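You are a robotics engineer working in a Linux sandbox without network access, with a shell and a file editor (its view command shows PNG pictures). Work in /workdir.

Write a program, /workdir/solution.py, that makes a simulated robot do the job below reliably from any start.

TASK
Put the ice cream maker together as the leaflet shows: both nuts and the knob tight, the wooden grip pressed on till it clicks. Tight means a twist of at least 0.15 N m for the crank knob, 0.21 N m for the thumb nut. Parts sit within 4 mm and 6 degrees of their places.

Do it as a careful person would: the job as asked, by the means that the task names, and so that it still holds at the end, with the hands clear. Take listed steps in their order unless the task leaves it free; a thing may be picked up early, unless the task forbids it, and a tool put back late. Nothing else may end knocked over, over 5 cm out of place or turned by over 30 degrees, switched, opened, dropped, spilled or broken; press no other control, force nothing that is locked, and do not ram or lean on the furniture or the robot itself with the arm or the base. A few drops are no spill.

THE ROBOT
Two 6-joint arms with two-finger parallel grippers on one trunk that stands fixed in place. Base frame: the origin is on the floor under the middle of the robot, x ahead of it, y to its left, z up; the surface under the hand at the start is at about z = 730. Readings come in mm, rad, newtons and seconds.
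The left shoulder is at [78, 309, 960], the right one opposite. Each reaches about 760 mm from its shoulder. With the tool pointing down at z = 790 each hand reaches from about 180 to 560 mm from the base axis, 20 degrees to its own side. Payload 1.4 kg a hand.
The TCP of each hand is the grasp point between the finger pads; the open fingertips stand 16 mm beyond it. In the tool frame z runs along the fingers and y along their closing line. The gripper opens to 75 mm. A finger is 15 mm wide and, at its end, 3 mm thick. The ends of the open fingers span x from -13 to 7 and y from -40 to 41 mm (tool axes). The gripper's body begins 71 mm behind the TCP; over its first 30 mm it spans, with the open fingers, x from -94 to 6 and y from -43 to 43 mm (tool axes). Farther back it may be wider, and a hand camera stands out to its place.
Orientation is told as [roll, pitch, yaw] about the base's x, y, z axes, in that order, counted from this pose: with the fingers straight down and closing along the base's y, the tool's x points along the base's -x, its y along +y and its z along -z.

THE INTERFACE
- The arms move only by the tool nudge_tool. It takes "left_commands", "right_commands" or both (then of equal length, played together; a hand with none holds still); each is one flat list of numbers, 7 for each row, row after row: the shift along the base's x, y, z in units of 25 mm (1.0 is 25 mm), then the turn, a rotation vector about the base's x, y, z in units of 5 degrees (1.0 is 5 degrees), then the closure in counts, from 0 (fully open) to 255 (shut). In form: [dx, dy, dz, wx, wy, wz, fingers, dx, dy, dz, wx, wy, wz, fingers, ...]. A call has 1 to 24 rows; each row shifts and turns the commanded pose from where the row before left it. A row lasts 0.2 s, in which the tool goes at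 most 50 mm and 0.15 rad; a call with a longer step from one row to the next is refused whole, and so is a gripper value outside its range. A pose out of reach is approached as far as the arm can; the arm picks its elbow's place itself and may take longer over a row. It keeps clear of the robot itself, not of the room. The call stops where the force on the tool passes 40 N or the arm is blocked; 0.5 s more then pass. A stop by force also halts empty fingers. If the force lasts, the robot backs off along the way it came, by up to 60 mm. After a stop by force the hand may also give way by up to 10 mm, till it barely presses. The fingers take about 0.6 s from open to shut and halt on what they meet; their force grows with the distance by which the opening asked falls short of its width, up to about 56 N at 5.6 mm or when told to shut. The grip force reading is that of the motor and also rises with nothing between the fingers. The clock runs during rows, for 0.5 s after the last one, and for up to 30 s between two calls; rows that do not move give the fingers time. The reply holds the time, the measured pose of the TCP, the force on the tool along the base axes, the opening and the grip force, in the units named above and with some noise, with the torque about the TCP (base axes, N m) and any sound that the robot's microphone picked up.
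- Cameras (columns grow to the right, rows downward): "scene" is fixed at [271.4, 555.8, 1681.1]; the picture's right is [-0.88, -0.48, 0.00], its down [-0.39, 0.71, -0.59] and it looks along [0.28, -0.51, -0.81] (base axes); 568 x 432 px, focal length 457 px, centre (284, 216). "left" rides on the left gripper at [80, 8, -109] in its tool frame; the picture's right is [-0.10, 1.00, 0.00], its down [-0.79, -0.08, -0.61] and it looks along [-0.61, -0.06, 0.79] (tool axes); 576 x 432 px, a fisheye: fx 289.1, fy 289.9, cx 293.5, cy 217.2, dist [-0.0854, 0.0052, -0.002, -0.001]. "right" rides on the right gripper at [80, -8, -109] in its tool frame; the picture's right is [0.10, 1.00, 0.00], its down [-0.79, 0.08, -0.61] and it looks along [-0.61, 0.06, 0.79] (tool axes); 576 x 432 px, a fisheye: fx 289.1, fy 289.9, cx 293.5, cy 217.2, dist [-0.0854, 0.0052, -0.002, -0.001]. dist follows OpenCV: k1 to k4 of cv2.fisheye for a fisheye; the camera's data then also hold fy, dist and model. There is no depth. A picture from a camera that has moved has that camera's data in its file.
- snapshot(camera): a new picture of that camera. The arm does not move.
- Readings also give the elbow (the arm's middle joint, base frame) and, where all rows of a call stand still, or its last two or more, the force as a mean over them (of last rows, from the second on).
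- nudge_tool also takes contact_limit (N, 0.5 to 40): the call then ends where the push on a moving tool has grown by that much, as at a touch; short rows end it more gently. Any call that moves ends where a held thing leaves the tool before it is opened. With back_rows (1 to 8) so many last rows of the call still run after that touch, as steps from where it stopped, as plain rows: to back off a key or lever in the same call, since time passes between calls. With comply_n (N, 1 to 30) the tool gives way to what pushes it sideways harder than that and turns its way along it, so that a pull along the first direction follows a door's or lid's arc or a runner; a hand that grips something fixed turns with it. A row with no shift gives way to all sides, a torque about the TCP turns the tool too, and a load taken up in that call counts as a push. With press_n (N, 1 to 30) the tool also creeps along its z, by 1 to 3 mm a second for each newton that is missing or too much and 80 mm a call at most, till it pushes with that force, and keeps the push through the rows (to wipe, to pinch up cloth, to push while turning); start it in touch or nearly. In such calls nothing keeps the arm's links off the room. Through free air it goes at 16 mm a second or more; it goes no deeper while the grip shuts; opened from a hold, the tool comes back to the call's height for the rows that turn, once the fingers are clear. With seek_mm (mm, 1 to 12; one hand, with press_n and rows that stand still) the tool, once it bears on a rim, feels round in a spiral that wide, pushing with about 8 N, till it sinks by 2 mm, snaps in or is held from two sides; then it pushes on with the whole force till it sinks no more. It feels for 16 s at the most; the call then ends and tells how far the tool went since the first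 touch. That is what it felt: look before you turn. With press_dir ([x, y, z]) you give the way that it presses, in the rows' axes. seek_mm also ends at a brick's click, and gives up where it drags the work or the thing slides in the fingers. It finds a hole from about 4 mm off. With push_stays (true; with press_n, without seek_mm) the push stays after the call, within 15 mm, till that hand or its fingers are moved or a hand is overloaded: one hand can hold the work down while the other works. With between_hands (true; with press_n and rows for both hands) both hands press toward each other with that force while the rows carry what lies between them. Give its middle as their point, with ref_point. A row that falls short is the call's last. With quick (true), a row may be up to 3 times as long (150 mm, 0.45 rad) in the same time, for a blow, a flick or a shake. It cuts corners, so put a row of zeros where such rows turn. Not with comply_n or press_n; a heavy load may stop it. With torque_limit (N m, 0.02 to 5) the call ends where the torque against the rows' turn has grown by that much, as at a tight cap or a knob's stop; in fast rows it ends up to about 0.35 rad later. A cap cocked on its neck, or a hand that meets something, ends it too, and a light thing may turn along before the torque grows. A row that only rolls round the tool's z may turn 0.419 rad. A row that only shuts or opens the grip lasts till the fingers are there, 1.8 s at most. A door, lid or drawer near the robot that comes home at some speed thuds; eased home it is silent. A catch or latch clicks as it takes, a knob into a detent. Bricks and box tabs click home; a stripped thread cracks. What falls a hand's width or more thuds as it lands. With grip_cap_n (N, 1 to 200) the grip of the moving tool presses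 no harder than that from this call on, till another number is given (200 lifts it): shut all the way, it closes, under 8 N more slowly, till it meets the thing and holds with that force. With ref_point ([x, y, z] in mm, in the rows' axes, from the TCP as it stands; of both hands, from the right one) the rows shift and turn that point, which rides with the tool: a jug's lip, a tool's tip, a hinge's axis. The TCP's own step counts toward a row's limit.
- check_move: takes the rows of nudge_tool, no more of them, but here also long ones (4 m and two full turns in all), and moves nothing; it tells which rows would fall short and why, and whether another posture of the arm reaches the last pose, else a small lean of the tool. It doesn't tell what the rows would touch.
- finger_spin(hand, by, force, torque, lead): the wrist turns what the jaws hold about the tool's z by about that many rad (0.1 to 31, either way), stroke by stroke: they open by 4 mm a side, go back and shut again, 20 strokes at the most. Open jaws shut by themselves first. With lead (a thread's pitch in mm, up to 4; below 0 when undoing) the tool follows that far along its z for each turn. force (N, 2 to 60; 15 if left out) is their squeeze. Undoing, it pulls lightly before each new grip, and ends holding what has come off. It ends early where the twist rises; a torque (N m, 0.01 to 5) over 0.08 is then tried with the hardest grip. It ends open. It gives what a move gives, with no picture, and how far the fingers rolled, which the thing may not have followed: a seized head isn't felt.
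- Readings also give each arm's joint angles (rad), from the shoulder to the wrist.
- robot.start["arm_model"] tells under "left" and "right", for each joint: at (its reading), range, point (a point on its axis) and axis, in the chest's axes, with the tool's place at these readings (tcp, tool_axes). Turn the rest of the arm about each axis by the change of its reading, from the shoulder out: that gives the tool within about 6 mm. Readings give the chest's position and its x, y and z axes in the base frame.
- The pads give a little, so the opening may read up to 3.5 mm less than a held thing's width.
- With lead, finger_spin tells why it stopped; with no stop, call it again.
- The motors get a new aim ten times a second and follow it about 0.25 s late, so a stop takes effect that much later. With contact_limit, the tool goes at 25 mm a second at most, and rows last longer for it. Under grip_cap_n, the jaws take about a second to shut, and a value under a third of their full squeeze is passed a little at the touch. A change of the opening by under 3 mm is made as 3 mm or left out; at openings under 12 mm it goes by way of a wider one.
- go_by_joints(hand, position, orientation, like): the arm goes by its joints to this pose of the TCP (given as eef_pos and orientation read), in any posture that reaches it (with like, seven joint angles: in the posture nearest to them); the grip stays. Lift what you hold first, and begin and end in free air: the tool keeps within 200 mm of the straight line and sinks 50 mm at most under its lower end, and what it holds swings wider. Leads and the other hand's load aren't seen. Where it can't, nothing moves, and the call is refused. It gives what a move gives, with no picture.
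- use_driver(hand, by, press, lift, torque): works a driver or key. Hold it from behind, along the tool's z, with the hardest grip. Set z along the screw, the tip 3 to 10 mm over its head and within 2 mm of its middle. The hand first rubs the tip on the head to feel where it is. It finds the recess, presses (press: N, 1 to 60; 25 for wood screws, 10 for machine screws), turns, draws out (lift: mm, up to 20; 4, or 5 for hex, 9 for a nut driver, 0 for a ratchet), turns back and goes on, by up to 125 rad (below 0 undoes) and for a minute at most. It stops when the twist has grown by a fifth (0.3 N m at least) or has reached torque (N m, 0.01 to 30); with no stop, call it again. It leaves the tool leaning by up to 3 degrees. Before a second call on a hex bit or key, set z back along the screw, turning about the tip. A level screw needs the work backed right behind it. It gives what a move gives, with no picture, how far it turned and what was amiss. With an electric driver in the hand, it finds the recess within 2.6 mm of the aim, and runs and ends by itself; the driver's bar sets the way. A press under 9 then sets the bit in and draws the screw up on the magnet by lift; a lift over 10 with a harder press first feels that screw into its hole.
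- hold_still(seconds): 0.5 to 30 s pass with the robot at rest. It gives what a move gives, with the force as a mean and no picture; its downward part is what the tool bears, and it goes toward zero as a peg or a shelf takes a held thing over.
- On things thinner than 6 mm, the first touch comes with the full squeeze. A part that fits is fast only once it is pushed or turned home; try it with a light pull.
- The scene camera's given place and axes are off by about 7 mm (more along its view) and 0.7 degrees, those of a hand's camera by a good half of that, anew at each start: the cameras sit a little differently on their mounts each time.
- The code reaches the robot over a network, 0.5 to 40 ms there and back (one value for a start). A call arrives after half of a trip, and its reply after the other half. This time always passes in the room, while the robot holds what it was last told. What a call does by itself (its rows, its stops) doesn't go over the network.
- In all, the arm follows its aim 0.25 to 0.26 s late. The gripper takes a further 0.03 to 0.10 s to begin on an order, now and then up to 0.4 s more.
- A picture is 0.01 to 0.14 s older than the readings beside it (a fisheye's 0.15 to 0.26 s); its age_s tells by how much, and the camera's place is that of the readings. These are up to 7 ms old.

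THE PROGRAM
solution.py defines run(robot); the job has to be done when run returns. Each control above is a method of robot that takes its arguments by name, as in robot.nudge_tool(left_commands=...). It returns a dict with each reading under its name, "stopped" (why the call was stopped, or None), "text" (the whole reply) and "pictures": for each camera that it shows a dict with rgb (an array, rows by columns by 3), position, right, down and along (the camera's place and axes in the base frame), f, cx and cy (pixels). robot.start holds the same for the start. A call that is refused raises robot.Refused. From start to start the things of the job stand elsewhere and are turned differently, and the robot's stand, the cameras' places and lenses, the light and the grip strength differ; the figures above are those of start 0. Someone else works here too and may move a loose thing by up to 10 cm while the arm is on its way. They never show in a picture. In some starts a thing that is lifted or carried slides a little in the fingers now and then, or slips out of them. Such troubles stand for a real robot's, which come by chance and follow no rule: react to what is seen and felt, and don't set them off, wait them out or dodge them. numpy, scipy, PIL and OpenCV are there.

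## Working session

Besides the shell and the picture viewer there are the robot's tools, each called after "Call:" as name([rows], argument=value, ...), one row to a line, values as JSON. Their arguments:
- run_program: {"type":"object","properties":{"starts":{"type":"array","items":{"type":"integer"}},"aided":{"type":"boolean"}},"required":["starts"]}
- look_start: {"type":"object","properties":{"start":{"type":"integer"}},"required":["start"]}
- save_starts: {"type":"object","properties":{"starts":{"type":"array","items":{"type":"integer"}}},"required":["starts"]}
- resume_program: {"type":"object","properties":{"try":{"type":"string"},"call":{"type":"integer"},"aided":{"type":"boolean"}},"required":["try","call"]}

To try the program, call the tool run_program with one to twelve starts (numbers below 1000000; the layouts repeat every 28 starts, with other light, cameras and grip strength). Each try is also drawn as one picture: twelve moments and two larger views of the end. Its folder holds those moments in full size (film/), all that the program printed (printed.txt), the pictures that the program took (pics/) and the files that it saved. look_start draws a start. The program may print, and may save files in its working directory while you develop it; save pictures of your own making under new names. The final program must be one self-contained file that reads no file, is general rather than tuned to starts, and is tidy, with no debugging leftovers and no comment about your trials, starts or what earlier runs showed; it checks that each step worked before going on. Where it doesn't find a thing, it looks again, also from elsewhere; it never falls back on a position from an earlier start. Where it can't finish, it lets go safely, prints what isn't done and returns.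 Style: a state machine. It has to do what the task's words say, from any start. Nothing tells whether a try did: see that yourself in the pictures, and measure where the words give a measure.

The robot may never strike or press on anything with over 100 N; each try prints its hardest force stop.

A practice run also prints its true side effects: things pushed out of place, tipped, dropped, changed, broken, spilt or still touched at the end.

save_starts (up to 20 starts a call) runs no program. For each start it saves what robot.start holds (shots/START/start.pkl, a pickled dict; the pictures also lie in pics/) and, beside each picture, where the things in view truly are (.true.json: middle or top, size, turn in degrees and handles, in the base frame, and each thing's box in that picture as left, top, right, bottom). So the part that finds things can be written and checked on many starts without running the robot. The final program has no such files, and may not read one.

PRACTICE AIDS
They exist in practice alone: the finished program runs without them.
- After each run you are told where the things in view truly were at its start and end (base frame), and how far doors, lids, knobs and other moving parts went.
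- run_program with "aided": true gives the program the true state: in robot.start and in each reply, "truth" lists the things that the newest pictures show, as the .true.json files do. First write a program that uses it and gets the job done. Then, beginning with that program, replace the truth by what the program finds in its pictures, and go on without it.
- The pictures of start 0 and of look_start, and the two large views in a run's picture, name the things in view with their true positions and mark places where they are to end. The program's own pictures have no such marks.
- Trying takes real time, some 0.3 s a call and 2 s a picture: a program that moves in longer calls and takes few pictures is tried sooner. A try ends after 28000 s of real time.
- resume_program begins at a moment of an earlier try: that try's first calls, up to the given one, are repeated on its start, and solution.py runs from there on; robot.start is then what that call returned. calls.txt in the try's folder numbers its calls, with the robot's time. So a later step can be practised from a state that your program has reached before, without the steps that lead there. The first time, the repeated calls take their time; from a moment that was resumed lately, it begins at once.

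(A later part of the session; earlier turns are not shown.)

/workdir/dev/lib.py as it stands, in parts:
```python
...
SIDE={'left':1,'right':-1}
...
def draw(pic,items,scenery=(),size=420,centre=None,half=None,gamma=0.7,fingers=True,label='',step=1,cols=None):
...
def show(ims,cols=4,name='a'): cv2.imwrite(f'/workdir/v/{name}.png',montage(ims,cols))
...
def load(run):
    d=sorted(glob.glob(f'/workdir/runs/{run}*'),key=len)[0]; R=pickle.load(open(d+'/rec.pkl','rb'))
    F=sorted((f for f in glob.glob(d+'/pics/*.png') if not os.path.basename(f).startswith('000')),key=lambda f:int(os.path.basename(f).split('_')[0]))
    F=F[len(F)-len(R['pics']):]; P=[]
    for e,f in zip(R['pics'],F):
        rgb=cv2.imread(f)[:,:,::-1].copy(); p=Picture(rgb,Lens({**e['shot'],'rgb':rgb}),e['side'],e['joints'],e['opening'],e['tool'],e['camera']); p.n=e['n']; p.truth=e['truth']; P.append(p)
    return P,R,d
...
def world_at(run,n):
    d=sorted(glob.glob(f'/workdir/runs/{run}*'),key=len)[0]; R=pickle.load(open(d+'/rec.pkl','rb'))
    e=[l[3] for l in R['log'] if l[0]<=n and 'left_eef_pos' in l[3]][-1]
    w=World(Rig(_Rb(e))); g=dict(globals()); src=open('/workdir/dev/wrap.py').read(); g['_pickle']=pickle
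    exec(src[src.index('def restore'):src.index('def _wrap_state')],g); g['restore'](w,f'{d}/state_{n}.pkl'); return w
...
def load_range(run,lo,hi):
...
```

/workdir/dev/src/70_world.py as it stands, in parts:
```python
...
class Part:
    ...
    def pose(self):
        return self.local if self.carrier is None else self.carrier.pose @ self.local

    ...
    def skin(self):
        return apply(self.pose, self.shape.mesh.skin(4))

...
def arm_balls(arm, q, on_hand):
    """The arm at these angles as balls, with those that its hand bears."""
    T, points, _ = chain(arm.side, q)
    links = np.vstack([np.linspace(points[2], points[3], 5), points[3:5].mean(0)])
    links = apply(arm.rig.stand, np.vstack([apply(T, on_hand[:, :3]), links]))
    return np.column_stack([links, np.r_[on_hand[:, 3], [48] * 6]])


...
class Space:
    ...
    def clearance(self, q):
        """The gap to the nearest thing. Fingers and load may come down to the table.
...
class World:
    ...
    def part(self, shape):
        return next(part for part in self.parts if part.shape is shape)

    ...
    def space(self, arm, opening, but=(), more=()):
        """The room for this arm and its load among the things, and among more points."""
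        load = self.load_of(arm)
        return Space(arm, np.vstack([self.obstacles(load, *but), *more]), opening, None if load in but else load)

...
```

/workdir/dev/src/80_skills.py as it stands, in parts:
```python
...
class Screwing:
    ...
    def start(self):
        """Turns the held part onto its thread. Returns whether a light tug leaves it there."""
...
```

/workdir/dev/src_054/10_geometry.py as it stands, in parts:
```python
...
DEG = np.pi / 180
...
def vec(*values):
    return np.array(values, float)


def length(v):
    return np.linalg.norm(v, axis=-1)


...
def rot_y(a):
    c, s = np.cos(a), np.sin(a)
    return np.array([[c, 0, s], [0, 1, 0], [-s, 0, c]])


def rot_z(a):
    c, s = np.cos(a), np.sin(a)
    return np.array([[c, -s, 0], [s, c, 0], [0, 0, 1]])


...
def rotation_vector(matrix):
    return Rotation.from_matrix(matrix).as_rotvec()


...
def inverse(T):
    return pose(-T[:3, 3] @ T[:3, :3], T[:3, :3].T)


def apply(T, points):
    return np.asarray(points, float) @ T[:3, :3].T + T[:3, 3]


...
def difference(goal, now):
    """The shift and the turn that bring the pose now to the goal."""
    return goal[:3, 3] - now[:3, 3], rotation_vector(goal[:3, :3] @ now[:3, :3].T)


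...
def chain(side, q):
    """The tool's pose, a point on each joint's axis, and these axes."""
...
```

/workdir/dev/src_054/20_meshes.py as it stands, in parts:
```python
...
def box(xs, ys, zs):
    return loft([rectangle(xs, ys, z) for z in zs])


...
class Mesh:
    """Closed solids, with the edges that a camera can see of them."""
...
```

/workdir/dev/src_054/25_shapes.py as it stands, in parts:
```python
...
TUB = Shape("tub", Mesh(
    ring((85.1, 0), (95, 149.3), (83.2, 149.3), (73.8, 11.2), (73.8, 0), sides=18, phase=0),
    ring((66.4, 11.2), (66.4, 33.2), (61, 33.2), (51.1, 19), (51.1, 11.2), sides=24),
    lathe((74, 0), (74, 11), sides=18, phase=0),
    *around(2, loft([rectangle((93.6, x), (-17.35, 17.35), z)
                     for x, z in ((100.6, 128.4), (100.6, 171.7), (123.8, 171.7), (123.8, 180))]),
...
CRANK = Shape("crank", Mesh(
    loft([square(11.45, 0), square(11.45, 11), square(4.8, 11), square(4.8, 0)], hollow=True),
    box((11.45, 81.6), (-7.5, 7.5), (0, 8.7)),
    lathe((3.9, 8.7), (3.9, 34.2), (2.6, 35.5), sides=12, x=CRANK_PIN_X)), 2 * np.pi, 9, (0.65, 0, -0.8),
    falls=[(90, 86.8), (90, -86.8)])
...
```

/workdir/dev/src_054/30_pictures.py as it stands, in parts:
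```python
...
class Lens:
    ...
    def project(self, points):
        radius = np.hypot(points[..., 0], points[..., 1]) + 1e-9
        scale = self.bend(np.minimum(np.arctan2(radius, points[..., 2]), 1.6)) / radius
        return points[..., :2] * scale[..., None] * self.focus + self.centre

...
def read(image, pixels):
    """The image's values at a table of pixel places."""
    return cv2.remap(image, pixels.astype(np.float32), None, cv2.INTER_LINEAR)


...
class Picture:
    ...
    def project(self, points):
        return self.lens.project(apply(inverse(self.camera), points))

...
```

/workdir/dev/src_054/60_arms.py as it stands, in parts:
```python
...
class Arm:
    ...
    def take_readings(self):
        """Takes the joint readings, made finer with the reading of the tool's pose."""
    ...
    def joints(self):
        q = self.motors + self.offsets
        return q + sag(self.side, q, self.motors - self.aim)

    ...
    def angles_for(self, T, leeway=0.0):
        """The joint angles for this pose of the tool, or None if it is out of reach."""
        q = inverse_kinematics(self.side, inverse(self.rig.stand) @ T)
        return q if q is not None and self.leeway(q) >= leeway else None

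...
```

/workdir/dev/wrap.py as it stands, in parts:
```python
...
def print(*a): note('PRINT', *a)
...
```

```bash
cd /workdir && cat > /tmp/v2.py <<'EOF'
exec(open('dev/lib.py').read())
run='055_start47'
for n in (151,166,181,196):
    w=world_at(run,n); a=w.rig.arms[1]; S=pickle.load(open(f'runs/{run}/state_{n}.pkl','rb')); c=w.part(CRANK)
    g=S['transfer'][2][0]; tool=c.pose@g; s,t=difference(a.pose,tool)
    sp=w.space(a,0,but=[c]); q=a.angles_for(tool)
    print(n,s,t/DEG,'aim-mot',(a.aim-a.motors)/DEG,'trim',a.trim/DEG,'mot',a.motors/DEG,'clear now %.1f goal %.1f'%(sp.clearance(a.joints),sp.clearance(q)))
    body=arm_balls(a,q,sp.on_hand); d,i=sp.tree.query(body[:,:3]); k=(d-body[:,3]).argmin(); print('   ball',body[k],'pt',sp.tree.data[i[k]],'tub',w.part(TUB).pose[:3,3], 'tool',tool[:3,3])
print([a.offsets/DEG for a in w.rig.arms], w.rig.stand[:3,3], rotation_vector(w.rig.stand[:3,:3])/DEG)
EOF
python3 /tmp/v2.py; cat dev/src/50_calibration.py
```

```text
151 [ 9.63  6.66 13.37] [ 1.68 -2.28 -0.18] aim-mot [ 0.32  4.5   2.08  2.84 -0.33 -0.29] trim [ 0.22  3.06  1.16  1.73 -0.04 -0.15] mot [37.5  70.82 42.01 63.21 88.53 43.9 ] clear now 14.8 goal 20.4
   ball [464.41  19.87 916.07  48.  ] pt [494.95  82.21 909.48] tub [524.5  203.93 729.65] tool [420.49  25.13 750.13]
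166 [ 7.86  6.59 14.14] [ 1.57 -1.94  0.14] aim-mot [-0.01  4.15  2.17  1.96  0.26  0.18] trim [0.   2.74 1.15 1.25 0.11 0.05] mot [37.4  70.86 41.81 63.81 88.6  43.73] clear now 14.6 goal 20.4
   ball [464.51  19.6  916.01  48.  ] pt [494.95  82.21 909.48] tub [524.5  203.93 729.65] tool [420.53  24.6  750.09]
181 [11.01  6.61 12.96] [ 2.09 -2.42 -0.13] aim-mot [ 0.09  4.17  1.85  3.64  0.13 -0.13] trim [-0.05  2.56  1.35  1.96 -0.07  0.02] mot [37.17 70.98 41.82 62.92 88.39 43.73] clear now 15.7 goal 20.4
   ball [465.41  19.62 915.99  48.  ] pt [494.95  82.21 909.48] tub [524.5  203.93 729.65] tool [421.37  24.94 750.09]
196 [ 9.6   6.89 12.81] [ 1.77 -2.39  0.02] aim-mot [0.32 4.18 1.85 3.26 0.16 0.32] trim [0.2  2.66 1.16 1.92 0.05 0.15] mot [37.46 70.21 43.28 62.45 88.69 43.88] clear now 15.7 goal 20.7
   ball [463.96  18.69 916.34  48.  ] pt [494.95  82.21 909.48] tub [524.5  203.93 729.65] tool [419.98  23.87 750.41]
[array([-0.75,  0.41, -0.15,  1.78, -1.84, -3.4 ]), array([ 0.68,  0.33, -0.1 ,  1.13,  0.77,  1.15])] [12.83 -0.41 -3.28] [-0.03 -1.01 -0.  ]


# ------------------------------------------------------------- calibration

def see_fingers(pictures):
    """Where the fingers stand from where the camera's nominal mount would show them."""
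    camera = nominal_mount(pictures[0].side)
    still = replace(pictures[0], rgb=np.median([picture.rgb for picture in pictures], 0),
                    tool=pose(), camera=camera)
    root = np.block([[camera[:3, :3] * (2.5, 2.5, 4.5), skew(camera[:3, 3]) * 0.3 * DEG],
                     [np.zeros((3, 3)), np.eye(3) * 0.3 * DEG]])
    return fit(fingers(round(still.opening)), pose(), root @ root.T, [still])


def features_of(picture):
    grey = cv2.cvtColor(np.clip(picture.tones, 0, 255), cv2.COLOR_RGB2GRAY).astype(np.uint8)
    detector = cv2.SIFT_create(1200, contrastThreshold=0.02, enable_precise_upscale=True)
    spots, looks = detector.detectAndCompute(grey, picture.mask([], 12))
    return picture.lens.rays(np.array([spot.pt for spot in spots])), np.sqrt(looks / looks.sum(1)[:, None])


def matches(a, b, features_a, features_b):
    """The pairs of features that show the same spot in two pictures."""
    (rays_a, looks_a), (rays_b, looks_b) = features_a, features_b
    unlike = 1.0001 - looks_a @ looks_b.T
    i, j = np.arange(len(rays_a)), unlike.argmin(1)
    first, second = np.partition(unlike, 1, 1)[:, :2].T
    plane = np.cross(rays_a @ a.camera[:3, :3].T, rays_b[j] @ b.camera[:3, :3].T)
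    good = (unlike.argmin(0)[j] == i) & (first < 0.6 * second)
    good &= abs(plane @ unit(a.eye - b.eye)) < 0.2
    i, j = i[good], j[good]
    if len(i) >= 15:
        agree = cv2.findEssentialMat(rays_a[i, :2] / rays_a[i, 2:], rays_b[j, :2] / rays_b[j, 2:],
                                     np.eye(3), cv2.USAC_ACCURATE, 0.999, 0.005)[1]
        if agree is not None and agree.sum() >= 15:
            return np.column_stack([i, j])[agree.ravel() > 0]
    return np.zeros((0, 2), int)


def sightings_in(pictures):
    """For spots of the room seen three times or more: picture, spot and ray of each sighting."""
    features = [features_of(picture) for picture in pictures]
    starts = np.cumsum([0] + [len(rays) for rays, _ in features])
    pairs = np.vstack([matches(pictures[i], pictures[j], features[i], features[j]) + starts[[i, j]]
                       for i, j in itertools.combinations(range(len(pictures)), 2)])
    links = sparse.coo_matrix((np.ones(len(pairs)), pairs.T), shape=(starts[-1],) * 2)
    spot = connected_components(links, directed=False)[1]
    view = np.repeat(np.arange(len(pictures)), np.diff(starts))
    both = spot * len(pictures) + view
    keep = np.bincount(both)[both] == 1
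    keep &= np.bincount(spot, keep)[spot] >= 3
    rays = np.vstack([rays for rays, _ in features])
    return view[keep], np.unique(spot[keep], return_inverse=True)[1], rays[keep]


def block_rows(blocks, columns):
    """A sparse matrix with one block in each row of blocks."""
    return sparse.bsr_matrix((blocks, columns, np.arange(len(blocks) + 1))).tocsr()


def calibrate(pictures):
    """Each arm's joint offsets and camera mount, by bundle adjustment of its pictures.

    The unknowns are, for each arm, six joint offsets and six corrections to what
    the fingers tell of the mount, then six small joint errors for each picture.
    The pictures get their corrected poses. The spots of the room are returned too.
    """
    hands = {side: see_fingers([p for p in pictures if p.side == side]) for side in (1, -1)}
    stiffness = block_diag(*[block for hand in hands.values() for block in (
        np.eye(6) / (3 * DEG) ** 2, np.linalg.inv(hand.covariance + spread(0.2, 0.3, 0.03, 0.03)))],
        np.eye(6 * len(pictures)) / (0.1 * DEG) ** 2)
    x = np.zeros((4 + len(pictures), 6))

    def mount(side):
        return inverse(moved(hands[side].pose, x[2 - side, :3], x[2 - side, 3:])) @ nominal_mount(side)

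    def place_cameras():
        rates = np.zeros((len(pictures), 6, *x.shape))
        for k, p in enumerate(pictures):
            q = p.joints + x[1 - p.side] + x[4 + k]
            p.tool = forward(p.side, q)
            p.camera = p.tool @ mount(p.side)
            axes = p.tool[:3, :3]
            rates[k, :, 1 - p.side] = rates[k, :, 4 + k] = jacobian(p.side, q, p.eye)
            rates[k, :, 2 - p.side] = np.block([[-axes, skew(p.eye - p.tool[:3, 3]) @ axes],
                                                [np.zeros((3, 3)), -axes]])
        cameras = np.array([p.camera for p in pictures])[view]
        return cameras[:, :3, 3], np.einsum("nij,nj->ni", cameras[:, :3, :3], rays), rates.reshape(-1, x.size)

    def per_spot(values):
        sums = np.zeros((spot.max() + 1, *values.shape[1:]))
        np.add.at(sums, spot, values)
        return sums

    view, spot, rays = sightings_in(pictures)
    eyes, seen, rates = place_cameras()
    across = np.eye(3) * 1.002 - seen[:, :, None] * seen[:, None]
    spots = np.linalg.solve(per_spot(across), per_spot(across @ (eyes + 1000 * seen)[..., None]))[..., 0]
    for tolerance in np.r_[np.geomspace(0.08, 0.0015, 22), [0.0015] * 8]:
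        distance = length(spots[spot] - eyes)[:, None, None]
        expected = unit(spots[spot] - eyes)
        misses = length(expected - seen)
        weights = (tolerance ** 2 + misses ** 2)[:, None, None] ** -0.5
        by_spot = weights * (np.eye(3) - expected[:, :, None] * expected[:, None]) / distance
        own = per_spot(by_spot.transpose(0, 2, 1) @ by_spot + np.eye(3) / (0.5 * distance) ** 2)
        own = block_rows(np.linalg.inv(own), np.arange(len(own)))
        by_view = block_rows(np.concatenate([-by_spot, weights * skew(seen)], 2), view)
        by_view.resize(by_view.shape[0], len(rates))
        by_spot, errors = block_rows(by_spot, spot), (weights[:, 0] * (expected - seen)).ravel()
        shared, pull = by_view.T @ by_spot, by_spot.T @ errors
        reduced = (by_view.T @ by_view - shared @ own @ shared.T).toarray()
        step = -np.linalg.solve(stiffness + rates.T @ reduced @ rates, stiffness @ x.ravel()
                                + rates.T @ (by_view.T @ errors - shared @ (own @ pull)))
        spots -= (own @ (pull + shared.T @ (rates @ step))).reshape(-1, 3)
        x += step.reshape(x.shape)
        eyes, seen, rates = place_cameras()
    if np.median(np.bincount(view, misses < 0.004)) < 20:
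        raise Setback("the cameras' pictures do not agree")
    agreeing = (misses < 0.003)[:, None]
    sure = (per_spot(agreeing)[:, 0] >= 3) & (length(per_spot(agreeing * seen)) < 0.985 * per_spot(agreeing)[:, 0])
    return {side: (x[1 - side], mount(side)) for side in hands}, spots[sure]
```

```bash
cd /workdir && python3 - <<'EOF'
import pickle,numpy as np
R=pickle.load(open('/workdir/runs/055_start47/rec.pkl','rb'))
for n,name,kw,e in R['log']:
    if n in (147,149): print(n,e['text'],np.reshape(kw['right_commands'],(-1,7)).sum(0).round(2))
    if 143<=n<=157 and 'right_eef_pos' in e: print(n,e['right_joint angles'],e['right_elbow'],e['right_ft_force'],e['right_torque'],np.reshape(kw.get('right_commands',[0]*7),(-1,7)).sum(0).round(2)[:6]*[25,25,25,5,5,5])
EOF
```

```text
143 [0.644, 1.175, 0.0, 0.668, 1.267, 1.541, 0.763] [270.9, -141.9, 1062.0] [0.4, 1.1, 0.1] [0.02, 0.02, -0.04] [ 190.25  476.25 -244.75   11.2    22.15   34.7 ]
144 [0.646, 1.175, 0.0, 0.668, 1.269, 1.541, 0.763] [271.0, -141.0, 1061.9] [-1.5, -1.7, 0.6] [0.03, -0.02, -0.05] [0 0 0 0 0 0]
146 [0.653, 1.206, 0.0, 0.686, 1.227, 1.545, 0.764] [272.1, -137.8, 1054.0] [0.4, 0.8, 1.4] [-0.01, 0.03, 0.0] [ -4.25   2.   -23.25  -0.95   0.45   0.45]
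147 time: 222.9
left_eef_pos: [245.2, 455.4, 1053.9]
left_orientation: [0.007, -0.492, 0.752]
left_ft_force: [0.3, 0.3, 0.6]
left_torque: [0.05, 0.01, -0.01]
left_gripper_width: 74.8
left_gripper_force: 0.1
left_joint angles: [-0.682, -0.356, 0.0, 1.848, 1.159, 1.609, 0.061]
left_elbow: [3.9, 254.0, 1207.0]
right_eef_pos: [439.0, 34.8, 767.8]
right_orientation: [0.072, -0.035, -0.112]
right_ft_force: [4.5, 2.4, 2.1]
right_torque: [0.01, 0.03, 0.01]
right_gripper_width: 51.0
right_gripper_force: 0.0
right_joint angles: [0.654, 1.23, 0.0, 0.735, 1.1, 1.545, 0.766]
right_elbow: [273.1, -136.0, 1048.1]
right joints allow a turn about the tool's z of: [1.222, -2.967]
the right forearm leant on something, up to 11 N
chest position: [-0.2, -0.1, 959.9]
chest axes: [[1.0, 0.0, 0.0002], [0.0, 1.0, 0.0001], [-0.0002, -0.0001, 1.0]] [-6.0000e-02  4.0000e-02 -1.6300e+00  4.0000e-02  3.0000e-02  1.0000e-02
  4.9164e+02]
147 [0.654, 1.23, 0.0, 0.735, 1.1, 1.545, 0.766] [273.1, -136.0, 1048.1] [4.5, 2.4, 2.1] [0.01, 0.03, 0.01] [ -1.5    1.   -40.75   0.2    0.15   0.05]
148 [0.654, 1.234, 0.0, 0.735, 1.105, 1.545, 0.764] [273.9, -136.0, 1047.1] [-6.0, -3.2, 2.1] [0.07, -0.08, -0.05] [-9.   -7.5  -6.75 -1.85  2.05  0.15]
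149 time: 225.7
left_eef_pos: [245.1, 455.3, 1053.8]
left_orientation: [0.007, -0.492, 0.752]
left_ft_force: [1.7, 0.1, 1.1]
left_torque: [0.0, -0.05, 0.04]
left_gripper_width: 74.8
left_gripper_force: 0.0
left_joint angles: [-0.682, -0.358, 0.0, 1.85, 1.159, 1.609, 0.061]
left_elbow: [3.9, 254.0, 1207.0]
right_eef_pos: [438.7, 33.7, 766.3]
right_orientation: [0.064, -0.037, -0.113]
right_ft_force: [1.6, -1.1, 2.3]
right_torque: [0.08, -0.02, 0.01]
right_gripper_width: 51.0
right_gripper_force: 0.1
right_joint angles: [0.654, 1.236, 0.0, 0.733, 1.103, 1.55, 0.768]
right_elbow: [273.9, -136.0, 1047.1]
right joints allow a turn about the tool's z of: [1.222, -2.967]
the right forearm leant on something, up to 11 N
chest position: [-0.2, -0.1, 959.9]
chest axes: [[1.0, 0.0, 0.0002], [0.0, 1.0, 0.0001], [-0.0002, -0.0001, 1.0]] [-2.0000e-01 -1.3000e-01 -2.6000e-01 -1.7000e-01  2.2000e-01 -2.0000e-02
  3.2776e+02]
149 [0.654, 1.236, 0.0, 0.733, 1.103, 1.55, 0.768] [273.9, -136.0, 1047.1] [1.6, -1.1, 2.3] [0.08, -0.02, 0.01] [-5.   -3.25 -6.5  -0.85  1.1  -0.1 ]
150 [0.654, 1.236, 0.0, 0.735, 1.103, 1.546, 0.768] [273.9, -136.0, 1047.1] [-3.4, -3.6, 3.0] [0.1, -0.13, 0.0] [-6.5  -2.5  -5.75 -0.3   1.6   0.3 ]
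151 [0.654, 1.236, 0.0, 0.733, 1.103, 1.545, 0.766] [273.9, -136.0, 1047.1] [-2.9, -2.2, 2.8] [0.09, -0.11, -0.03] [0. 0. 0. 0. 0. 0.]
152 [0.654, 1.236, 0.0, 0.733, 1.103, 1.545, 0.766] [273.9, -136.0, 1047.1] [-2.4, -2.5, 3.1] [0.07, -0.1, -0.03] [0 0 0 0 0 0]
153 [0.653, 1.234, 0.0, 0.73, 1.101, 1.545, 0.766] [274.0, -137.1, 1047.1] [-3.3, -2.0, 1.0] [-0.02, -0.01, 0.01] [33.5  21.5  42.25  5.5  -7.65 -0.6 ]
154 [0.651, 1.232, 0.0, 0.728, 1.098, 1.545, 0.766] [274.0, -137.1, 1048.1] [2.0, 2.3, -0.5] [0.0, -0.01, 0.0] [ 2.5   0.5   2.25  0.3  -0.45 -0.15]
155 [0.651, 1.234, 0.0, 0.728, 1.101, 1.545, 0.766] [274.0, -137.0, 1046.9] [0.7, 1.0, 0.7] [-0.02, -0.01, 0.0] [0. 0. 0. 0. 0. 0.]
156 [0.648, 1.211, 0.0, 0.609, 1.25, 1.543, 0.764] [273.1, -139.1, 1053.1] [-0.2, -0.2, -1.1] [0.03, -0.02, -0.01] [ 2.75  0.25 53.75  0.5  -0.6  -0.1 ]
157 [0.649, 1.21, 0.0, 0.604, 1.253, 1.545, 0.764] [273.1, -139.1, 1053.1] [2.2, 2.1, 1.1] [0.0, 0.01, 0.03] [0. 0. 0. 0. 0. 0.]
```

```bash
cd /workdir && cat > dev/leant.py <<'EOF'
import pickle,glob,sys,re,collections
for d in sorted(sum([glob.glob(f'/workdir/runs/{p}*') for p in sys.argv[1:]],[])):
    try: R=pickle.load(open(d+'/rec.pkl','rb'))
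    except Exception: continue
    L=collections.defaultdict(list)
    for n,name,kw,e in R['log']:
        for l in e.get('text','').split('\n'):
            if not re.match(r'(time|left_|right_|chest|\w+ joints allow|heard|$)',l) and name!='snapshot': L[re.sub(r'[\d.]+','#',l)[:70]].append((n,*re.findall(r'[\d.]+',l)[:1]))
    print(d.split('/')[-1],*[f'{k}: {len(v)}x {v[:6]}' for k,v in L.items()])
EOF
python3 dev/leant.py 05; python3 - <<'EOF'
import pickle
R=pickle.load(open('/workdir/runs/055_start47/rec.pkl','rb'))
e=[l[3] for l in R['log'] if l[0]==147][0]; print({k:v for k,v in e.items() if not k.startswith(('left_','right_','text'))})
EOF
```

```text
050_start12 stopped in row # (left hand): the torque grew by the amount asked; the: 3x [(521, '17'), (719, '16'), (992, '5')]
050_start13 stopped in row # (left hand): the torque grew by the amount asked; the: 6x [(425, '4'), (515, '4'), (631, '6'), (710, '4'), (750, '24'), (1021, '11')] the right forearm leant on something, up to # N: 3x [(1053, '12'), (1054, '6'), (1056, '9')]
050_start15 stopped in row # (left hand): the held thing left the tool; the comman: 1x [(303, '1')] stopped in row # (left hand): the torque grew by the amount asked; the: 3x [(556, '16'), (938, '11'), (1543, '4')] stopped in row # (right hand): the held thing left the tool; the comma: 2x [(585, '6'), (676, '6')] right hand out of reach, approached as far as the arm can: row # (row : 1x [(1594, '1')]
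050_start16 stopped in row # (left hand): the held thing left the tool; the comman: 1x [(130, '6')] stopped in row # (right hand): the held thing left the tool; the comma: 1x [(442, '6')] stopped in row # (left hand): the torque grew by the amount asked; the: 3x [(764, '11'), (947, '16'), (1627, '12')]
050_start17 stopped in row # (left hand): the held thing left the tool; the comman: 1x [(371, '6')] stopped in row # (left hand): the torque grew by the amount asked; the: 3x [(592, '11'), (909, '11'), (1318, '24')] stopped in row # (right hand): the held thing left the tool; the comma: 1x [(627, '7')]
050_start18 stopped in row # (left hand): the torque grew by the amount asked; the: 3x [(489, '10'), (670, '10'), (1006, '4')]
052_start20 stopped in row # (left hand): the held thing left the tool; the comman: 1x [(158, '6')] stopped in row # (left hand): the torque grew by the amount asked; the: 3x [(878, '11'), (1059, '10'), (1395, '11')]
052_start21 stopped in row # (left hand): the torque grew by the amount asked; the: 7x [(493, '10'), (616, '4'), (710, '3'), (1064, '10'), (1097, '13'), (1135, '6')]
052_start23 stopped in row # (left hand): the torque grew by the amount asked; the: 3x [(525, '9'), (729, '11'), (1001, '11')]
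052_start24 stopped in row # (left hand): the torque grew by the amount asked; the: 3x [(630, '11'), (818, '16'), (1150, '10')]
052_start26
052_start27 stopped in row # (left hand): the torque grew by the amount asked; the: 4x [(477, '16'), (657, '16'), (947, '13'), (1010, '4')]
053_start10 stopped in row # (left hand): the torque grew by the amount asked; the: 3x [(455, '11'), (641, '14'), (905, '10')]
053_start22 stopped in row # (left hand): the torque grew by the amount asked; the: 3x [(525, '11'), (816, '13'), (1065, '15')] stopped in row # (right hand): the held thing left the tool; the comma: 1x [(558, '6')]
053_start25 stopped in row # (left hand): the torque grew by the amount asked; the: 3x [(472, '12'), (625, '11'), (921, '4')]
053_start26 stopped in row # (left hand): the torque grew by the amount asked; the: 4x [(476, '12'), (654, '4'), (696, '7'), (1018, '11')]
053_start6 stopped in row # (left hand): the torque grew by the amount asked; the: 3x [(549, '16'), (731, '16'), (1037, '14')]
053_start8 stopped in row # (left hand): the torque grew by the amount asked; the: 2x [(587, '12'), (778, '11')]
054_start28 stopped in row # (left hand): the torque grew by the amount asked; the: 6x [(524, '12'), (663, '4'), (743, '3'), (1022, '24'), (1052, '6'), (1090, '5')]
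054_start29 stopped in row # (left hand): the torque grew by the amount asked; the: 2x [(380, '12'), (563, '12')]
054_start30 stopped in row # (left hand): the torque grew by the amount asked; the: 10x [(524, '12'), (729, '24'), (760, '14'), (999, '20'), (1031, '7'), (1063, '5')]
054_start31
054_start32 stopped in row # (left hand): the torque grew by the amount asked; the: 3x [(526, '17'), (706, '11'), (1064, '4')]
054_start33 stopped in row # (left hand): the held thing left the tool; the comman: 1x [(312, '8')] stopped in row # (left hand): the torque grew by the amount asked; the: 5x [(602, '12'), (748, '4'), (819, '3'), (1052, '8'), (1090, '5')]
054_start35 stopped in row # (left hand): the torque grew by the amount asked; the: 2x [(527, '15'), (713, '11')] stopped in row # (left hand): the held thing left the tool; the comman: 1x [(806, '7')]
054_start36 stopped in row # (left hand): the torque grew by the amount asked; the: 3x [(504, '11'), (749, '16'), (1047, '12')] right hand out of reach, approached as far as the arm can: row # (row : 2x [(1107, '1'), (1108, '2')]
054_start37 stopped in row # (right hand): the held thing left the tool; the comma: 1x [(94, '7')]
054_start38 stopped in row # (left hand): the torque grew by the amount asked; the: 3x [(475, '16'), (669, '16'), (968, '22')] the right forearm leant on something, up to # N: 7x [(796, '6'), (797, '6'), (798, '7'), (799, '8'), (800, '10'), (801, '10')]
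054_start42
054_start49
055_start29 stopped in row # (left hand): the torque grew by the amount asked; the: 4x [(383, '23'), (562, '11'), (925, '7'), (957, '3')]
055_start31 stopped in row # (left hand): the torque grew by the amount asked; the: 4x [(527, '12'), (693, '21'), (743, '19'), (981, '5')]
055_start35 stopped in row # (left hand): the torque grew by the amount asked; the: 3x [(554, '15'), (732, '11'), (1064, '16')]
055_start37 stopped in row # (left hand): the torque grew by the amount asked; the: 3x [(541, '10'), (730, '12'), (979, '7')]
055_start39 stopped in row # (left hand): the torque grew by the amount asked; the: 3x [(473, '12'), (667, '12'), (960, '12')]
055_start42 stopped in row # (right hand): the torque grew by the amount asked; th: 4x [(611, '10'), (841, '11'), (1113, '15'), (1201, '14')]
055_start47 the right forearm leant on something, up to # N: 29x [(147, '11'), (148, '11'), (149, '11'), (150, '13'), (151, '11'), (152, '11')]
055_start49 stopped in row # (left hand): the torque grew by the amount asked; the: 5x [(542, '5'), (572, '5'), (733, '6'), (784, '4'), (1101, '22')]
{'stopped': None, 'time': 222.9, "right joints allow a turn about the tool's z of": [1.222, -2.967], 'the right forearm leant on something, up to 11 N': '', 'chest position': [-0.2, -0.1, 959.9], 'chest axes': [[1.0, 0.0, 0.0002], [0.0, 1.0, 0.0001], [-0.0002, -0.0001, 1.0]]}
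```

```bash
cd /workdir && cat > /tmp/v3.py <<'EOF'
exec(open('dev/lib.py').read())
for run,ns in (('050_start13',(1053,1056)),('054_start38',(796,799,802)),('055_start47',(147,150,181))):
    d=f'runs/{run}'; R=pickle.load(open(d+'/rec.pkl','rb')); st=sorted(int(f.split('_')[-1][:-4]) for f in glob.glob(d+'/state_*.pkl'))
    for n in ns:
        s=max(x for x in st if x<=n); w=world_at(run,s); e=[l[3] for l in R['log'] if l[0]==n][0]; w.rig.readings=e
        for a in w.rig.arms: a.take_readings(); a.aim=a.motors
        a=w.rig.arms[1]; T,pts,axes=chain(-1,a.joints); q=a.joints
        link=pose(pts[4],rot_z(q[0])@rot_y(q[1]+q[2]+q[3])); L=w.rig.stand@link
        print(run,n,pickle.load(open(f'{d}/state_{s}.pkl','rb'))['state'],'q',q/DEG)
        for p in w.parts:
            if p.carrier is a: continue
            X=apply(inverse(L),p.skin); k=np.argsort(length(X))[0]
            if length(X[k])<110: print('   ',p.shape.name,'link frame',X[k],'%.0f'%length(X[k]),'tool frame',apply(inverse(a.pose),p.skin[k]))
EOF
python3 /tmp/v3.py; python3 dev/m.py 054_start38 780 810 | cut -c1-120;  ls runs/055_start47/film runs/055_start47 | head -30; cat start0/pics/000_scene.json
```

```text
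050_start13 1053 FETCH q [  47.34   35.85  111.55   28.86   99.84 -103.98]
    tub link frame [-51.98  25.4   23.68] 63 tool frame [ -59.65  -57.46 -147.3 ]
    top frame link frame [-53.36  24.96  13.64] 60 tool frame [ -57.23  -58.28 -157.12]
    thumb nut link frame [-53.06  36.38   1.59] 64 tool frame [ -66.23  -60.22 -170.95]
    crank link frame [-98.36  31.4  -13.89] 104 tool frame [ -47.95 -102.35 -185.35]
050_start13 1056 FETCH q [  47.65   40.08  111.89   25.75   99.03 -107.6 ]
    tub link frame [-54.62  23.19  -1.86] 59 tool frame [ -49.04  -58.9  -171.78]
    top frame link frame [-56.03  20.35  -4.94] 60 tool frame [ -45.48  -59.25 -174.37]
    thumb nut link frame [-55.14  34.2  -21.35] 68 tool frame [ -56.34  -61.76 -192.75]
054_start38 796 PUT_DOWN q [50.19 42.84 98.04 37.91 89.61  5.42]
    tub link frame [-77.38  37.02  22.34] 89 tool frame [-117.55   44.01 -143.71]
    top frame link frame [-78.91  34.07  12.02] 87 tool frame [-119.35   41.29 -154.05]
    thumb nut link frame [-81.29  34.65   2.49] 88 tool frame [-121.66   42.15 -163.57]
054_start38 799 PUT_DOWN q [50.27 43.38 97.79 37.94 89.44  5.72]
    tub link frame [-76.99  36.36  19.09] 87 tool frame [-117.01   43.66 -146.86]
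    top frame link frame [-76.9   36.87   8.67] 86 tool frame [-116.85   44.27 -157.27]
    thumb nut link frame [-80.79  33.98  -0.78] 88 tool frame [-121.     41.87 -166.75]
054_start38 802 PUT_DOWN q [49.97 45.08 98.11 35.96 89.44  5.71]
    tub link frame [-76.94  38.86   6.66] 86 tool frame [-116.7    46.25 -159.26]
    top frame link frame [-79.08  34.23   1.08] 86 tool frame [-119.28   41.92 -164.88]
    thumb nut link frame [-82.14  33.27  -8.72] 89 tool frame [-122.41   41.37 -174.7 ]
055_start47 147 FETCH q [38.17 71.35 42.03 64.32 89.25 45.04]
    tub link frame [-57.79  29.61  26.49] 70 tool frame [ -64.13   61.57 -139.42]
055_start47 150 FETCH q [38.19 71.62 41.99 64.48 89.36 45.13]
    tub link frame [-58.3   29.48  23.97] 70 tool frame [ -64.43   61.93 -142.01]
055_start47 181 RECOVER q [37.85 71.8  41.71 64.21 89.17 44.88]
    tub link frame [-57.2   32.92  23.88] 70 tool frame [ -61.55   63.44 -141.95]
781 FETCH knob right lean 0 [258. -311.] -> [280 -20]
784 see knob 0.65/84 [0.3 0.8 -2.1] [0 -0.1 0]
790 see knob 0.62/73 [0 0.4 -0.3] [0.6 0 0]
791 PUT_DOWN
795 see knob 0.64/73 [0.2 0.3 -0.4] [-0.2 -0.2 0]
801 lower from 11.3 to 0.8 (-2.0) in 2 [7.1 2.3] [1.2 -0.7 -0.8]
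807 see knob 0.63/86 [0.9 -2.2 -0.5] [0 -0.1 0]
808 PLAN
809 FETCH knob left lean 0 [288. -20] -> [373. 210]
runs/055_start47:
calls.txt
film
film.png
notes.txt
pics
printed.txt
rec.pkl
solution.py
state_100.pkl
state_115.pkl
state_1163.pkl
state_1168.pkl
state_1170.pkl
state_1183.pkl
state_1219.pkl
state_1224.pkl
state_1226.pkl
state_1239.pkl
state_1243.pkl
state_125.pkl
state_1258.pkl
state_1270.pkl
state_1296.pkl
state_1301.pkl
state_1303.pkl
state_1314.pkl
state_1318.pkl
state_1335.pkl
state_1346.pkl
{"position": [271.4, 555.8, 1681.1], "right": [-0.8783, -0.478, 0.0], "down": [-0.3876, 0.7122, -0.5852], "along": [0.2797, -0.514, -0.8109], "f": 457.1, "cx": 284.0, "cy": 216.0, "age_s": 0.118}
```

```bash
cd /workdir && cat > /tmp/v4.py <<'EOF'
exec(open('dev/lib.py').read())
# pictures of one hand that show the other arm's wrist
run=sys.argv[1]; d=f'runs/{run}'; R=pickle.load(open(d+'/rec.pkl','rb')); st=sorted(int(f.split('_')[-1][:-4]) for f in glob.glob(d+'/state_*.pkl'))
w=world_at(run,st[-1]); P=load_range(run,64,9999); C=[]
for p in P:
    e=[l[3] for l in R['log'] if l[0]<=p.n and 'left_eef_pos' in l[3]][-1]; w.rig.readings=e
    o=w.rig.arms[p.side==1]; o.take_readings(); o.aim=o.motors
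    T,pts,axes=chain(o.side,o.joints); c=apply(w.rig.stand,pts[4]); u=p.project(c[None])[0]
    if (c-p.eye)@p.camera[:3,2]>0 and 60<u[0]<516 and 40<u[1]<300: C.append((length(c-p.eye),p,o.joints.copy(),o))
C.sort(key=lambda c:c[0]); out=[]; seen=[]
for dist,p,q,o in C:
    if any(abs(q-s).max()<0.3 and length(p.eye-e)<80 for s,e in seen): continue
    seen.append((q,p.eye)); out.append((p,q,o.side,w.rig.stand)); print(p.n,round(dist),end='; ')
pickle.dump([(p.n,q,s,S) for p,q,s,S in out],open(f'/tmp/wr_{run}.pkl','wb'))
ims=[]
for p,q,side,S in out[:6]:
    T,pts,axes=chain(side,q); L=S@pose(pts[4],rot_z(-side*q[0])@rot_y(q[1]+q[2]+q[3]))
    m=Mesh(box((-78,0),(-1,1),(-1,1)),box((-1,1),(-1,1),(-74,0)))
    ims.append(draw(p,[(m,L)],size=520,centre=p.project(L[:3,3][None])[0],half=130,label=str(p.n),fingers=False))
show(ims,3)
EOF
python3 /tmp/v4.py 055_start42
```

```text
1021 340; 
```

View /workdir/v/a.png

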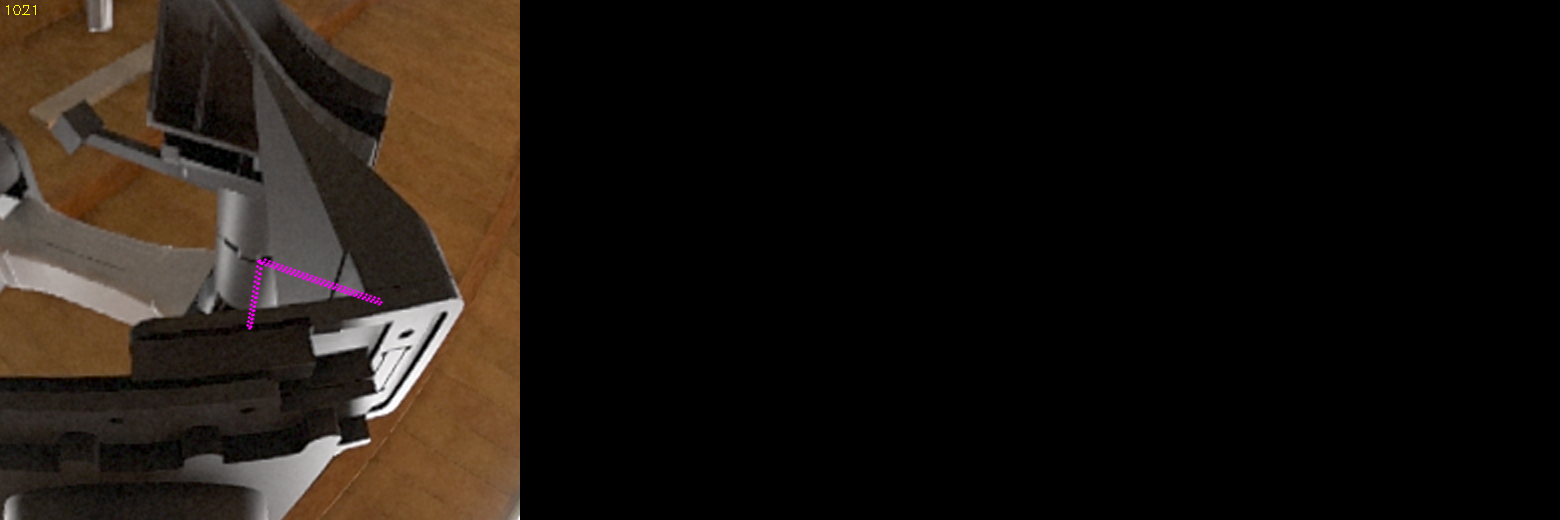

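```bash
cd /workdir && ls runs/055_start47/film; head -5 runs/055_start47/calls.txt; cat > /tmp/v5.py <<'EOF'
exec(open('dev/lib.py').read())
def over(f,cam,side,q,half=95,size=520,extra=()):
    im=cv2.imread(f); Rm=np.array([cam['right'],cam['down'],cam['along']]); k=im.shape[1]/568
    def pr(X): c=(np.atleast_2d(X)-cam['position'])@Rm.T; return (c[:,:2]/c[:,2:]*cam['f']+(cam['cx'],cam['cy']))*k,c[:,2]
    T,pts,axes=chain(side,q); L=pose(pts[4],rot_z(-side*q[0])@rot_y(q[1]+q[2]+q[3])); c=pr(pts[4])[0][0]; s=size/2/half/k
    A=np.array([[s,0,size/2-s*c[0]],[0,s,size/2-s*c[1]]]); im=cv2.warpAffine((255*(im/255)**0.6).astype(np.uint8),A,(size,size),flags=cv2.INTER_CUBIC)
    B=[(*p,48) for p in [*np.linspace(pts[2],pts[3],5),pts[3:5].mean(0),pts[4]]]+[(*apply(L,b[:3]),b[3]) for b in extra]
    for i,b in enumerate(B):
        u,z=pr(vec(*b[:3])); u=u[0]*s+A[:,2]; cv2.circle(im,tuple(u.round().astype(int)),int(b[3]*cam['f']*k/z[0]*s),(255,0,255) if i<7 else (0,255,255),1,cv2.LINE_AA)
    return im
if __name__=='__main__':
  ims=[]
  for st in sorted(glob.glob('shots/*/start.pkl'))[:3]:
    S=pickle.load(open(st,'rb')); cam={k:v for k,v in S['pictures']['scene'].items() if k!='rgb'}; cv2.imwrite('/tmp/s.png',S['pictures']['scene']['rgb'][:,:,::-1])
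    for nm,side in SIDE.items(): ims.append(over('/tmp/s.png',cam,side,np.delete(S[nm+'_joint angles'],2),extra=[(-45,0,0,42)]))
  show(ims,3)
EOF
python3 /tmp/v5.py
```

```text
00_0s.png
01_49s.png
02_144s.png
03_226s.png
04_353s.png
05_554s.png
06_853s.png
07_1055s.png
08_1300s.png
09_1609s.png
10_2200s.png
11_2487s.png
1 3.3 s nudge_tool
2 6.2 s nudge_tool
3 7.2 s hold_still
4 7.2 s snapshot
5 9.2 s nudge_tool
```

View /workdir/v/a.png

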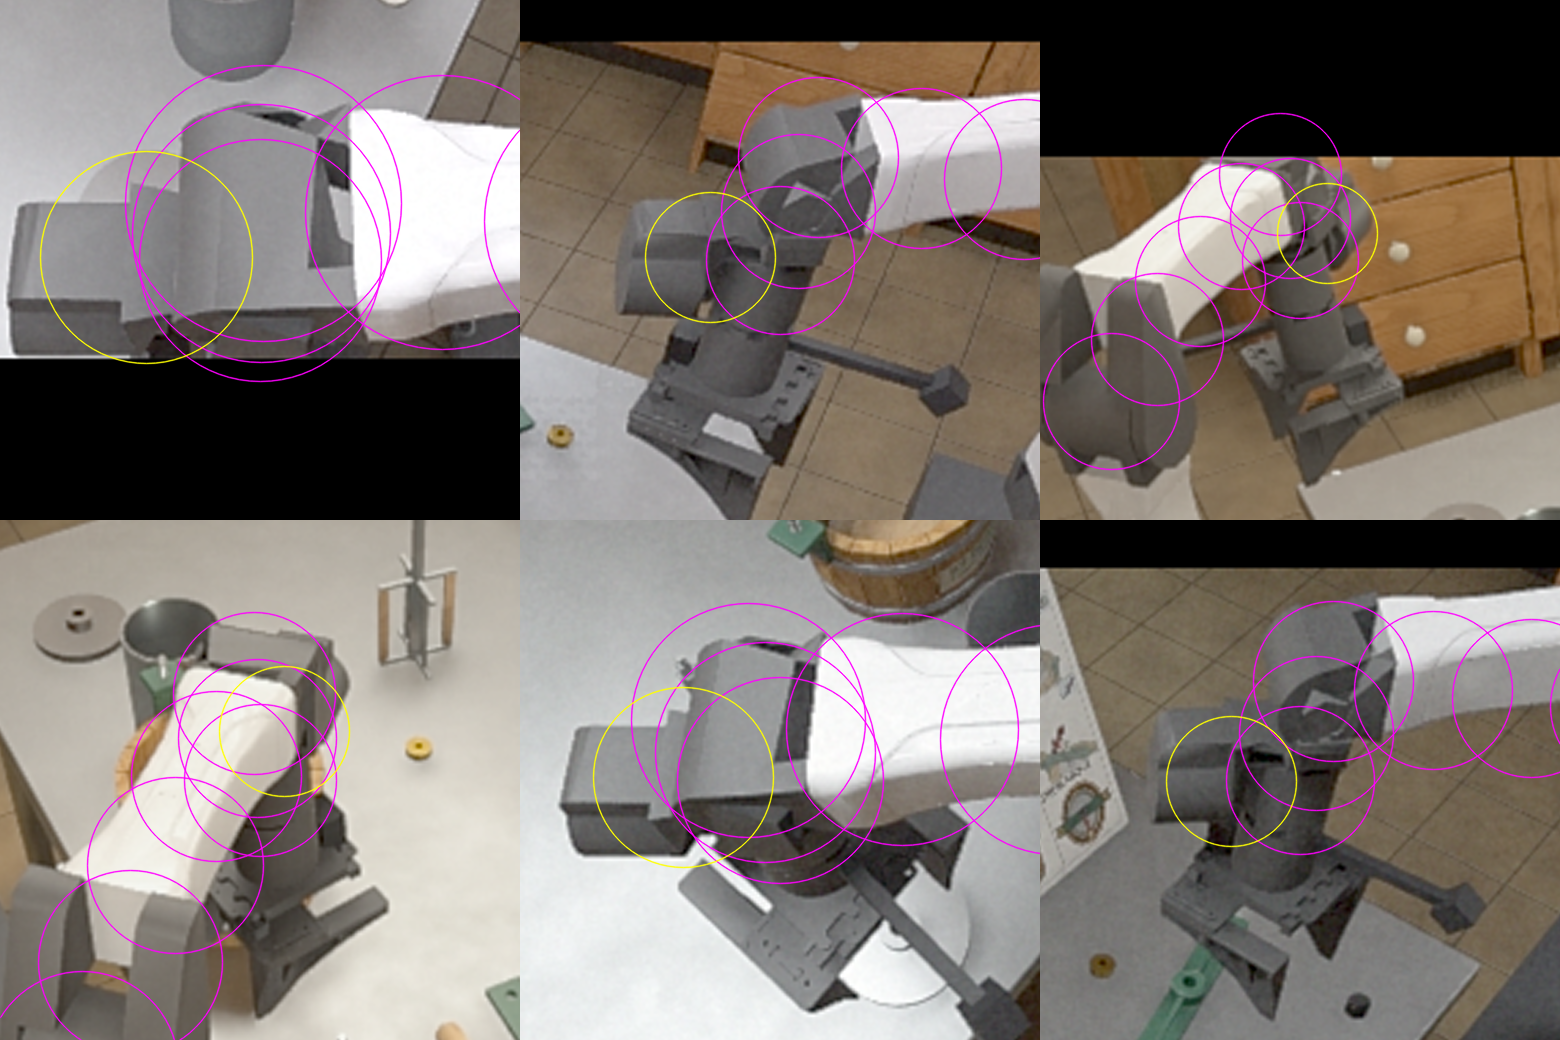

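```bash
cd /workdir && python3 - <<'EOF'
import glob,re,numpy as np,pickle
rows=[]
for f in sorted(glob.glob('runs/05[2345]*/notes.txt')):
    st=''
    for l in open(f):
        m=re.match(r'\[(\d+) \d+s\] ([A-Z_]+)',l)
        if m and m[2]!='PRINT': st=m[2]
        if 'see tub' in l:
            v=re.findall(r'\[([^\]]*)\]',l); s=np.array(v[1].split(),float); t=np.array(v[2].split(),float); sup=re.findall(r'(\d\.\d\d)/(\d+)',l)
            rows.append((np.hypot(*s[:2]),abs(t[2]),st,f[5:16],v[0].split()[0],sup,'NONE' in l))
print(len(rows)); d=np.array([r[0] for r in rows]); print(np.percentile(d,[50,90,99,99.9]))
for r in sorted(rows,key=lambda r:-r[0])[:22]: print('%.1f %.1f'%r[:2],*r[2:])
# jumps of things that nobody held
for d in sorted(glob.glob('runs/05*')):
    try: R=pickle.load(open(d+'/rec.pkl','rb'))
    except Exception: continue
    L=open(d+'/notes.txt').read()
    for m in re.finditer(r'\[(\d+) \d+s\] PRINT Setback: the (.*) is not where it was\.',L):
        n=int(m[1]); seq=[(e['n'],t['centre'],t['yaw']) for e in R['pics'] for t in e['truth'] or [] if t['name'].endswith(m[2])]
        a=[s for s in seq if s[0]<n][-1:]; b=[s for s in seq if s[0]>=n][:1]; print(d[5:],m[2],a,b)
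EOF
```

```text
2461
[ 1.3         2.70739727  5.97759263 11.25594499]
20.4 0.2 INSERT 055_start47 560 [('0.11', '156'), ('0.44', '128')] False
11.8 0.1 INSERT 052_start20 1093 [('0.61', '178')] False
11.4 0.6 INSERT 054_start35 310 [('0.43', '28'), ('0.83', '28')] False
11.1 0.3 INSERT 052_start20 473 [('0.57', '139')] False
11.1 0.1 INSERT 052_start20 579 [('0.64', '78')] False
11.0 0.2 INSERT 052_start20 1173 [('0.57', '135')] False
9.8 0.0 INSERT 052_start20 627 [('0.46', '193'), ('0.45', '201')] False
9.5 0.0 INSERT 052_start20 1217 [('0.54', '200'), ('0.54', '203')] False
9.3 0.3 INSERT 052_start20 1133 [('0.56', '252')] False
9.3 2.8 DRAG 054_start28 129 [('0.47', '58'), ('0.50', '60')] False
8.3 0.5 INSERT 053_start8/ 973 [('0.41', '116'), ('0.56', '116')] False
7.7 5.1 DRAG 052_start26 100 [('0.73', '164')] False
7.6 0.3 SCREW 054_start30 937 [('0.52', '257'), ('0.54', '243')] False
7.6 0.3 INSERT 052_start24 308 [('0.60', '99')] False
7.3 0.4 INSERT 055_start49 404 [('0.50', '147'), ('0.52', '139')] False
7.0 0.4 INSERT 055_start35 1109 [('0.29', '67'), ('0.45', '63')] False
6.9 0.5 INSERT 052_start20 1287 [('0.45', '139'), ('0.44', '146')] False
6.8 0.1 SCREW 055_start49 989 [('0.47', '251'), ('0.49', '249')] False
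6.4 0.2 PRESS 054_start28 1164 [('0.63', '219')] False
6.4 0.3 INSERT 054_start30 919 [('0.43', '133'), ('0.44', '131')] False
6.3 0.1 INSERT 053_start22 937 [('0.47', '168'), ('0.31', '170')] False
6.0 0.5 SCREW 052_start20 1304 [('0.53', '241'), ('0.53', '242')] False
050_start15 tub [(1340, [407.0, 243.0, 830.0], 81.0)] [(1352, [407.0, 243.0, 830.0], 81.0)]
050_start16 tub [(1118, [362.0, 143.0, 830.0], 65.0)] [(1130, [362.0, 143.0, 830.0], 65.0)]
050_start16 tub [(1253, [362.0, 143.0, 830.0], 65.0)] [(1257, [362.0, 143.0, 830.0], 65.0)]
050_start16 tub [(1322, [362.0, 143.0, 830.0], 65.0)] [(1326, [362.0, 143.0, 830.0], 65.0)]
050_start16 tub [(1391, [362.0, 143.0, 830.0], 65.0)] [(1395, [362.0, 143.0, 830.0], 65.0)]
050_start17 tub [(1074, [324.0, 243.0, 830.0], -103.0)] [(1084, [324.0, 243.0, 830.0], -103.0)]
052_start20 can [(62, [313.0, 168.0, 802.0], -45.0)] [(67, [292.0, 110.0, 802.0], -44.0)]
052_start20 tub [(479, [315.0, 160.0, 831.0], 62.0)] [(487, [315.0, 160.0, 831.0], 62.0)]
052_start21 knob [(800, [559.0, -120.0, 739.0], 153.0)] [(817, [631.0, -83.0, 739.0], 155.0)]
052_start24 thumb nut [(375, [440.0, -204.0, 737.0], 95.0)] [(380, [375.0, -207.0, 737.0], 141.0)]
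052_start26 thumb nut [(1442, [149.0, -97.0, 53.0], 165.0)] [(1455, [507.0, -37.0, 737.0], 176.0)]
053_start6 knob [(88, [323.0, 78.0, 739.0], -39.0)] [(92, [397.0, 41.0, 739.0], -30.0)]
053_start8 top frame [(289, [414.0, -377.0, 744.0], -180.0)] [(294, [348.0, -425.0, 744.0], -180.0)]
054_start31 can [(176, [431.0, 618.0, 802.0], 58.0)] [(180, [431.0, 618.0, 802.0], 58.0)]
054_start35 knob [(1172, [-97.0, -415.0, 12.0], 78.0)] [(1185, [-97.0, -415.0, 12.0], 78.0)]
054_start42 wooden grip [(195, [361.0, -248.0, 742.0], -105.0)] [(199, [361.0, -248.0, 742.0], -105.0)]
055_start47 top frame [(450, [458.0, 413.0, 784.0], -174.0)] [(465, [461.0, 419.0, 744.0], -174.0)]
```

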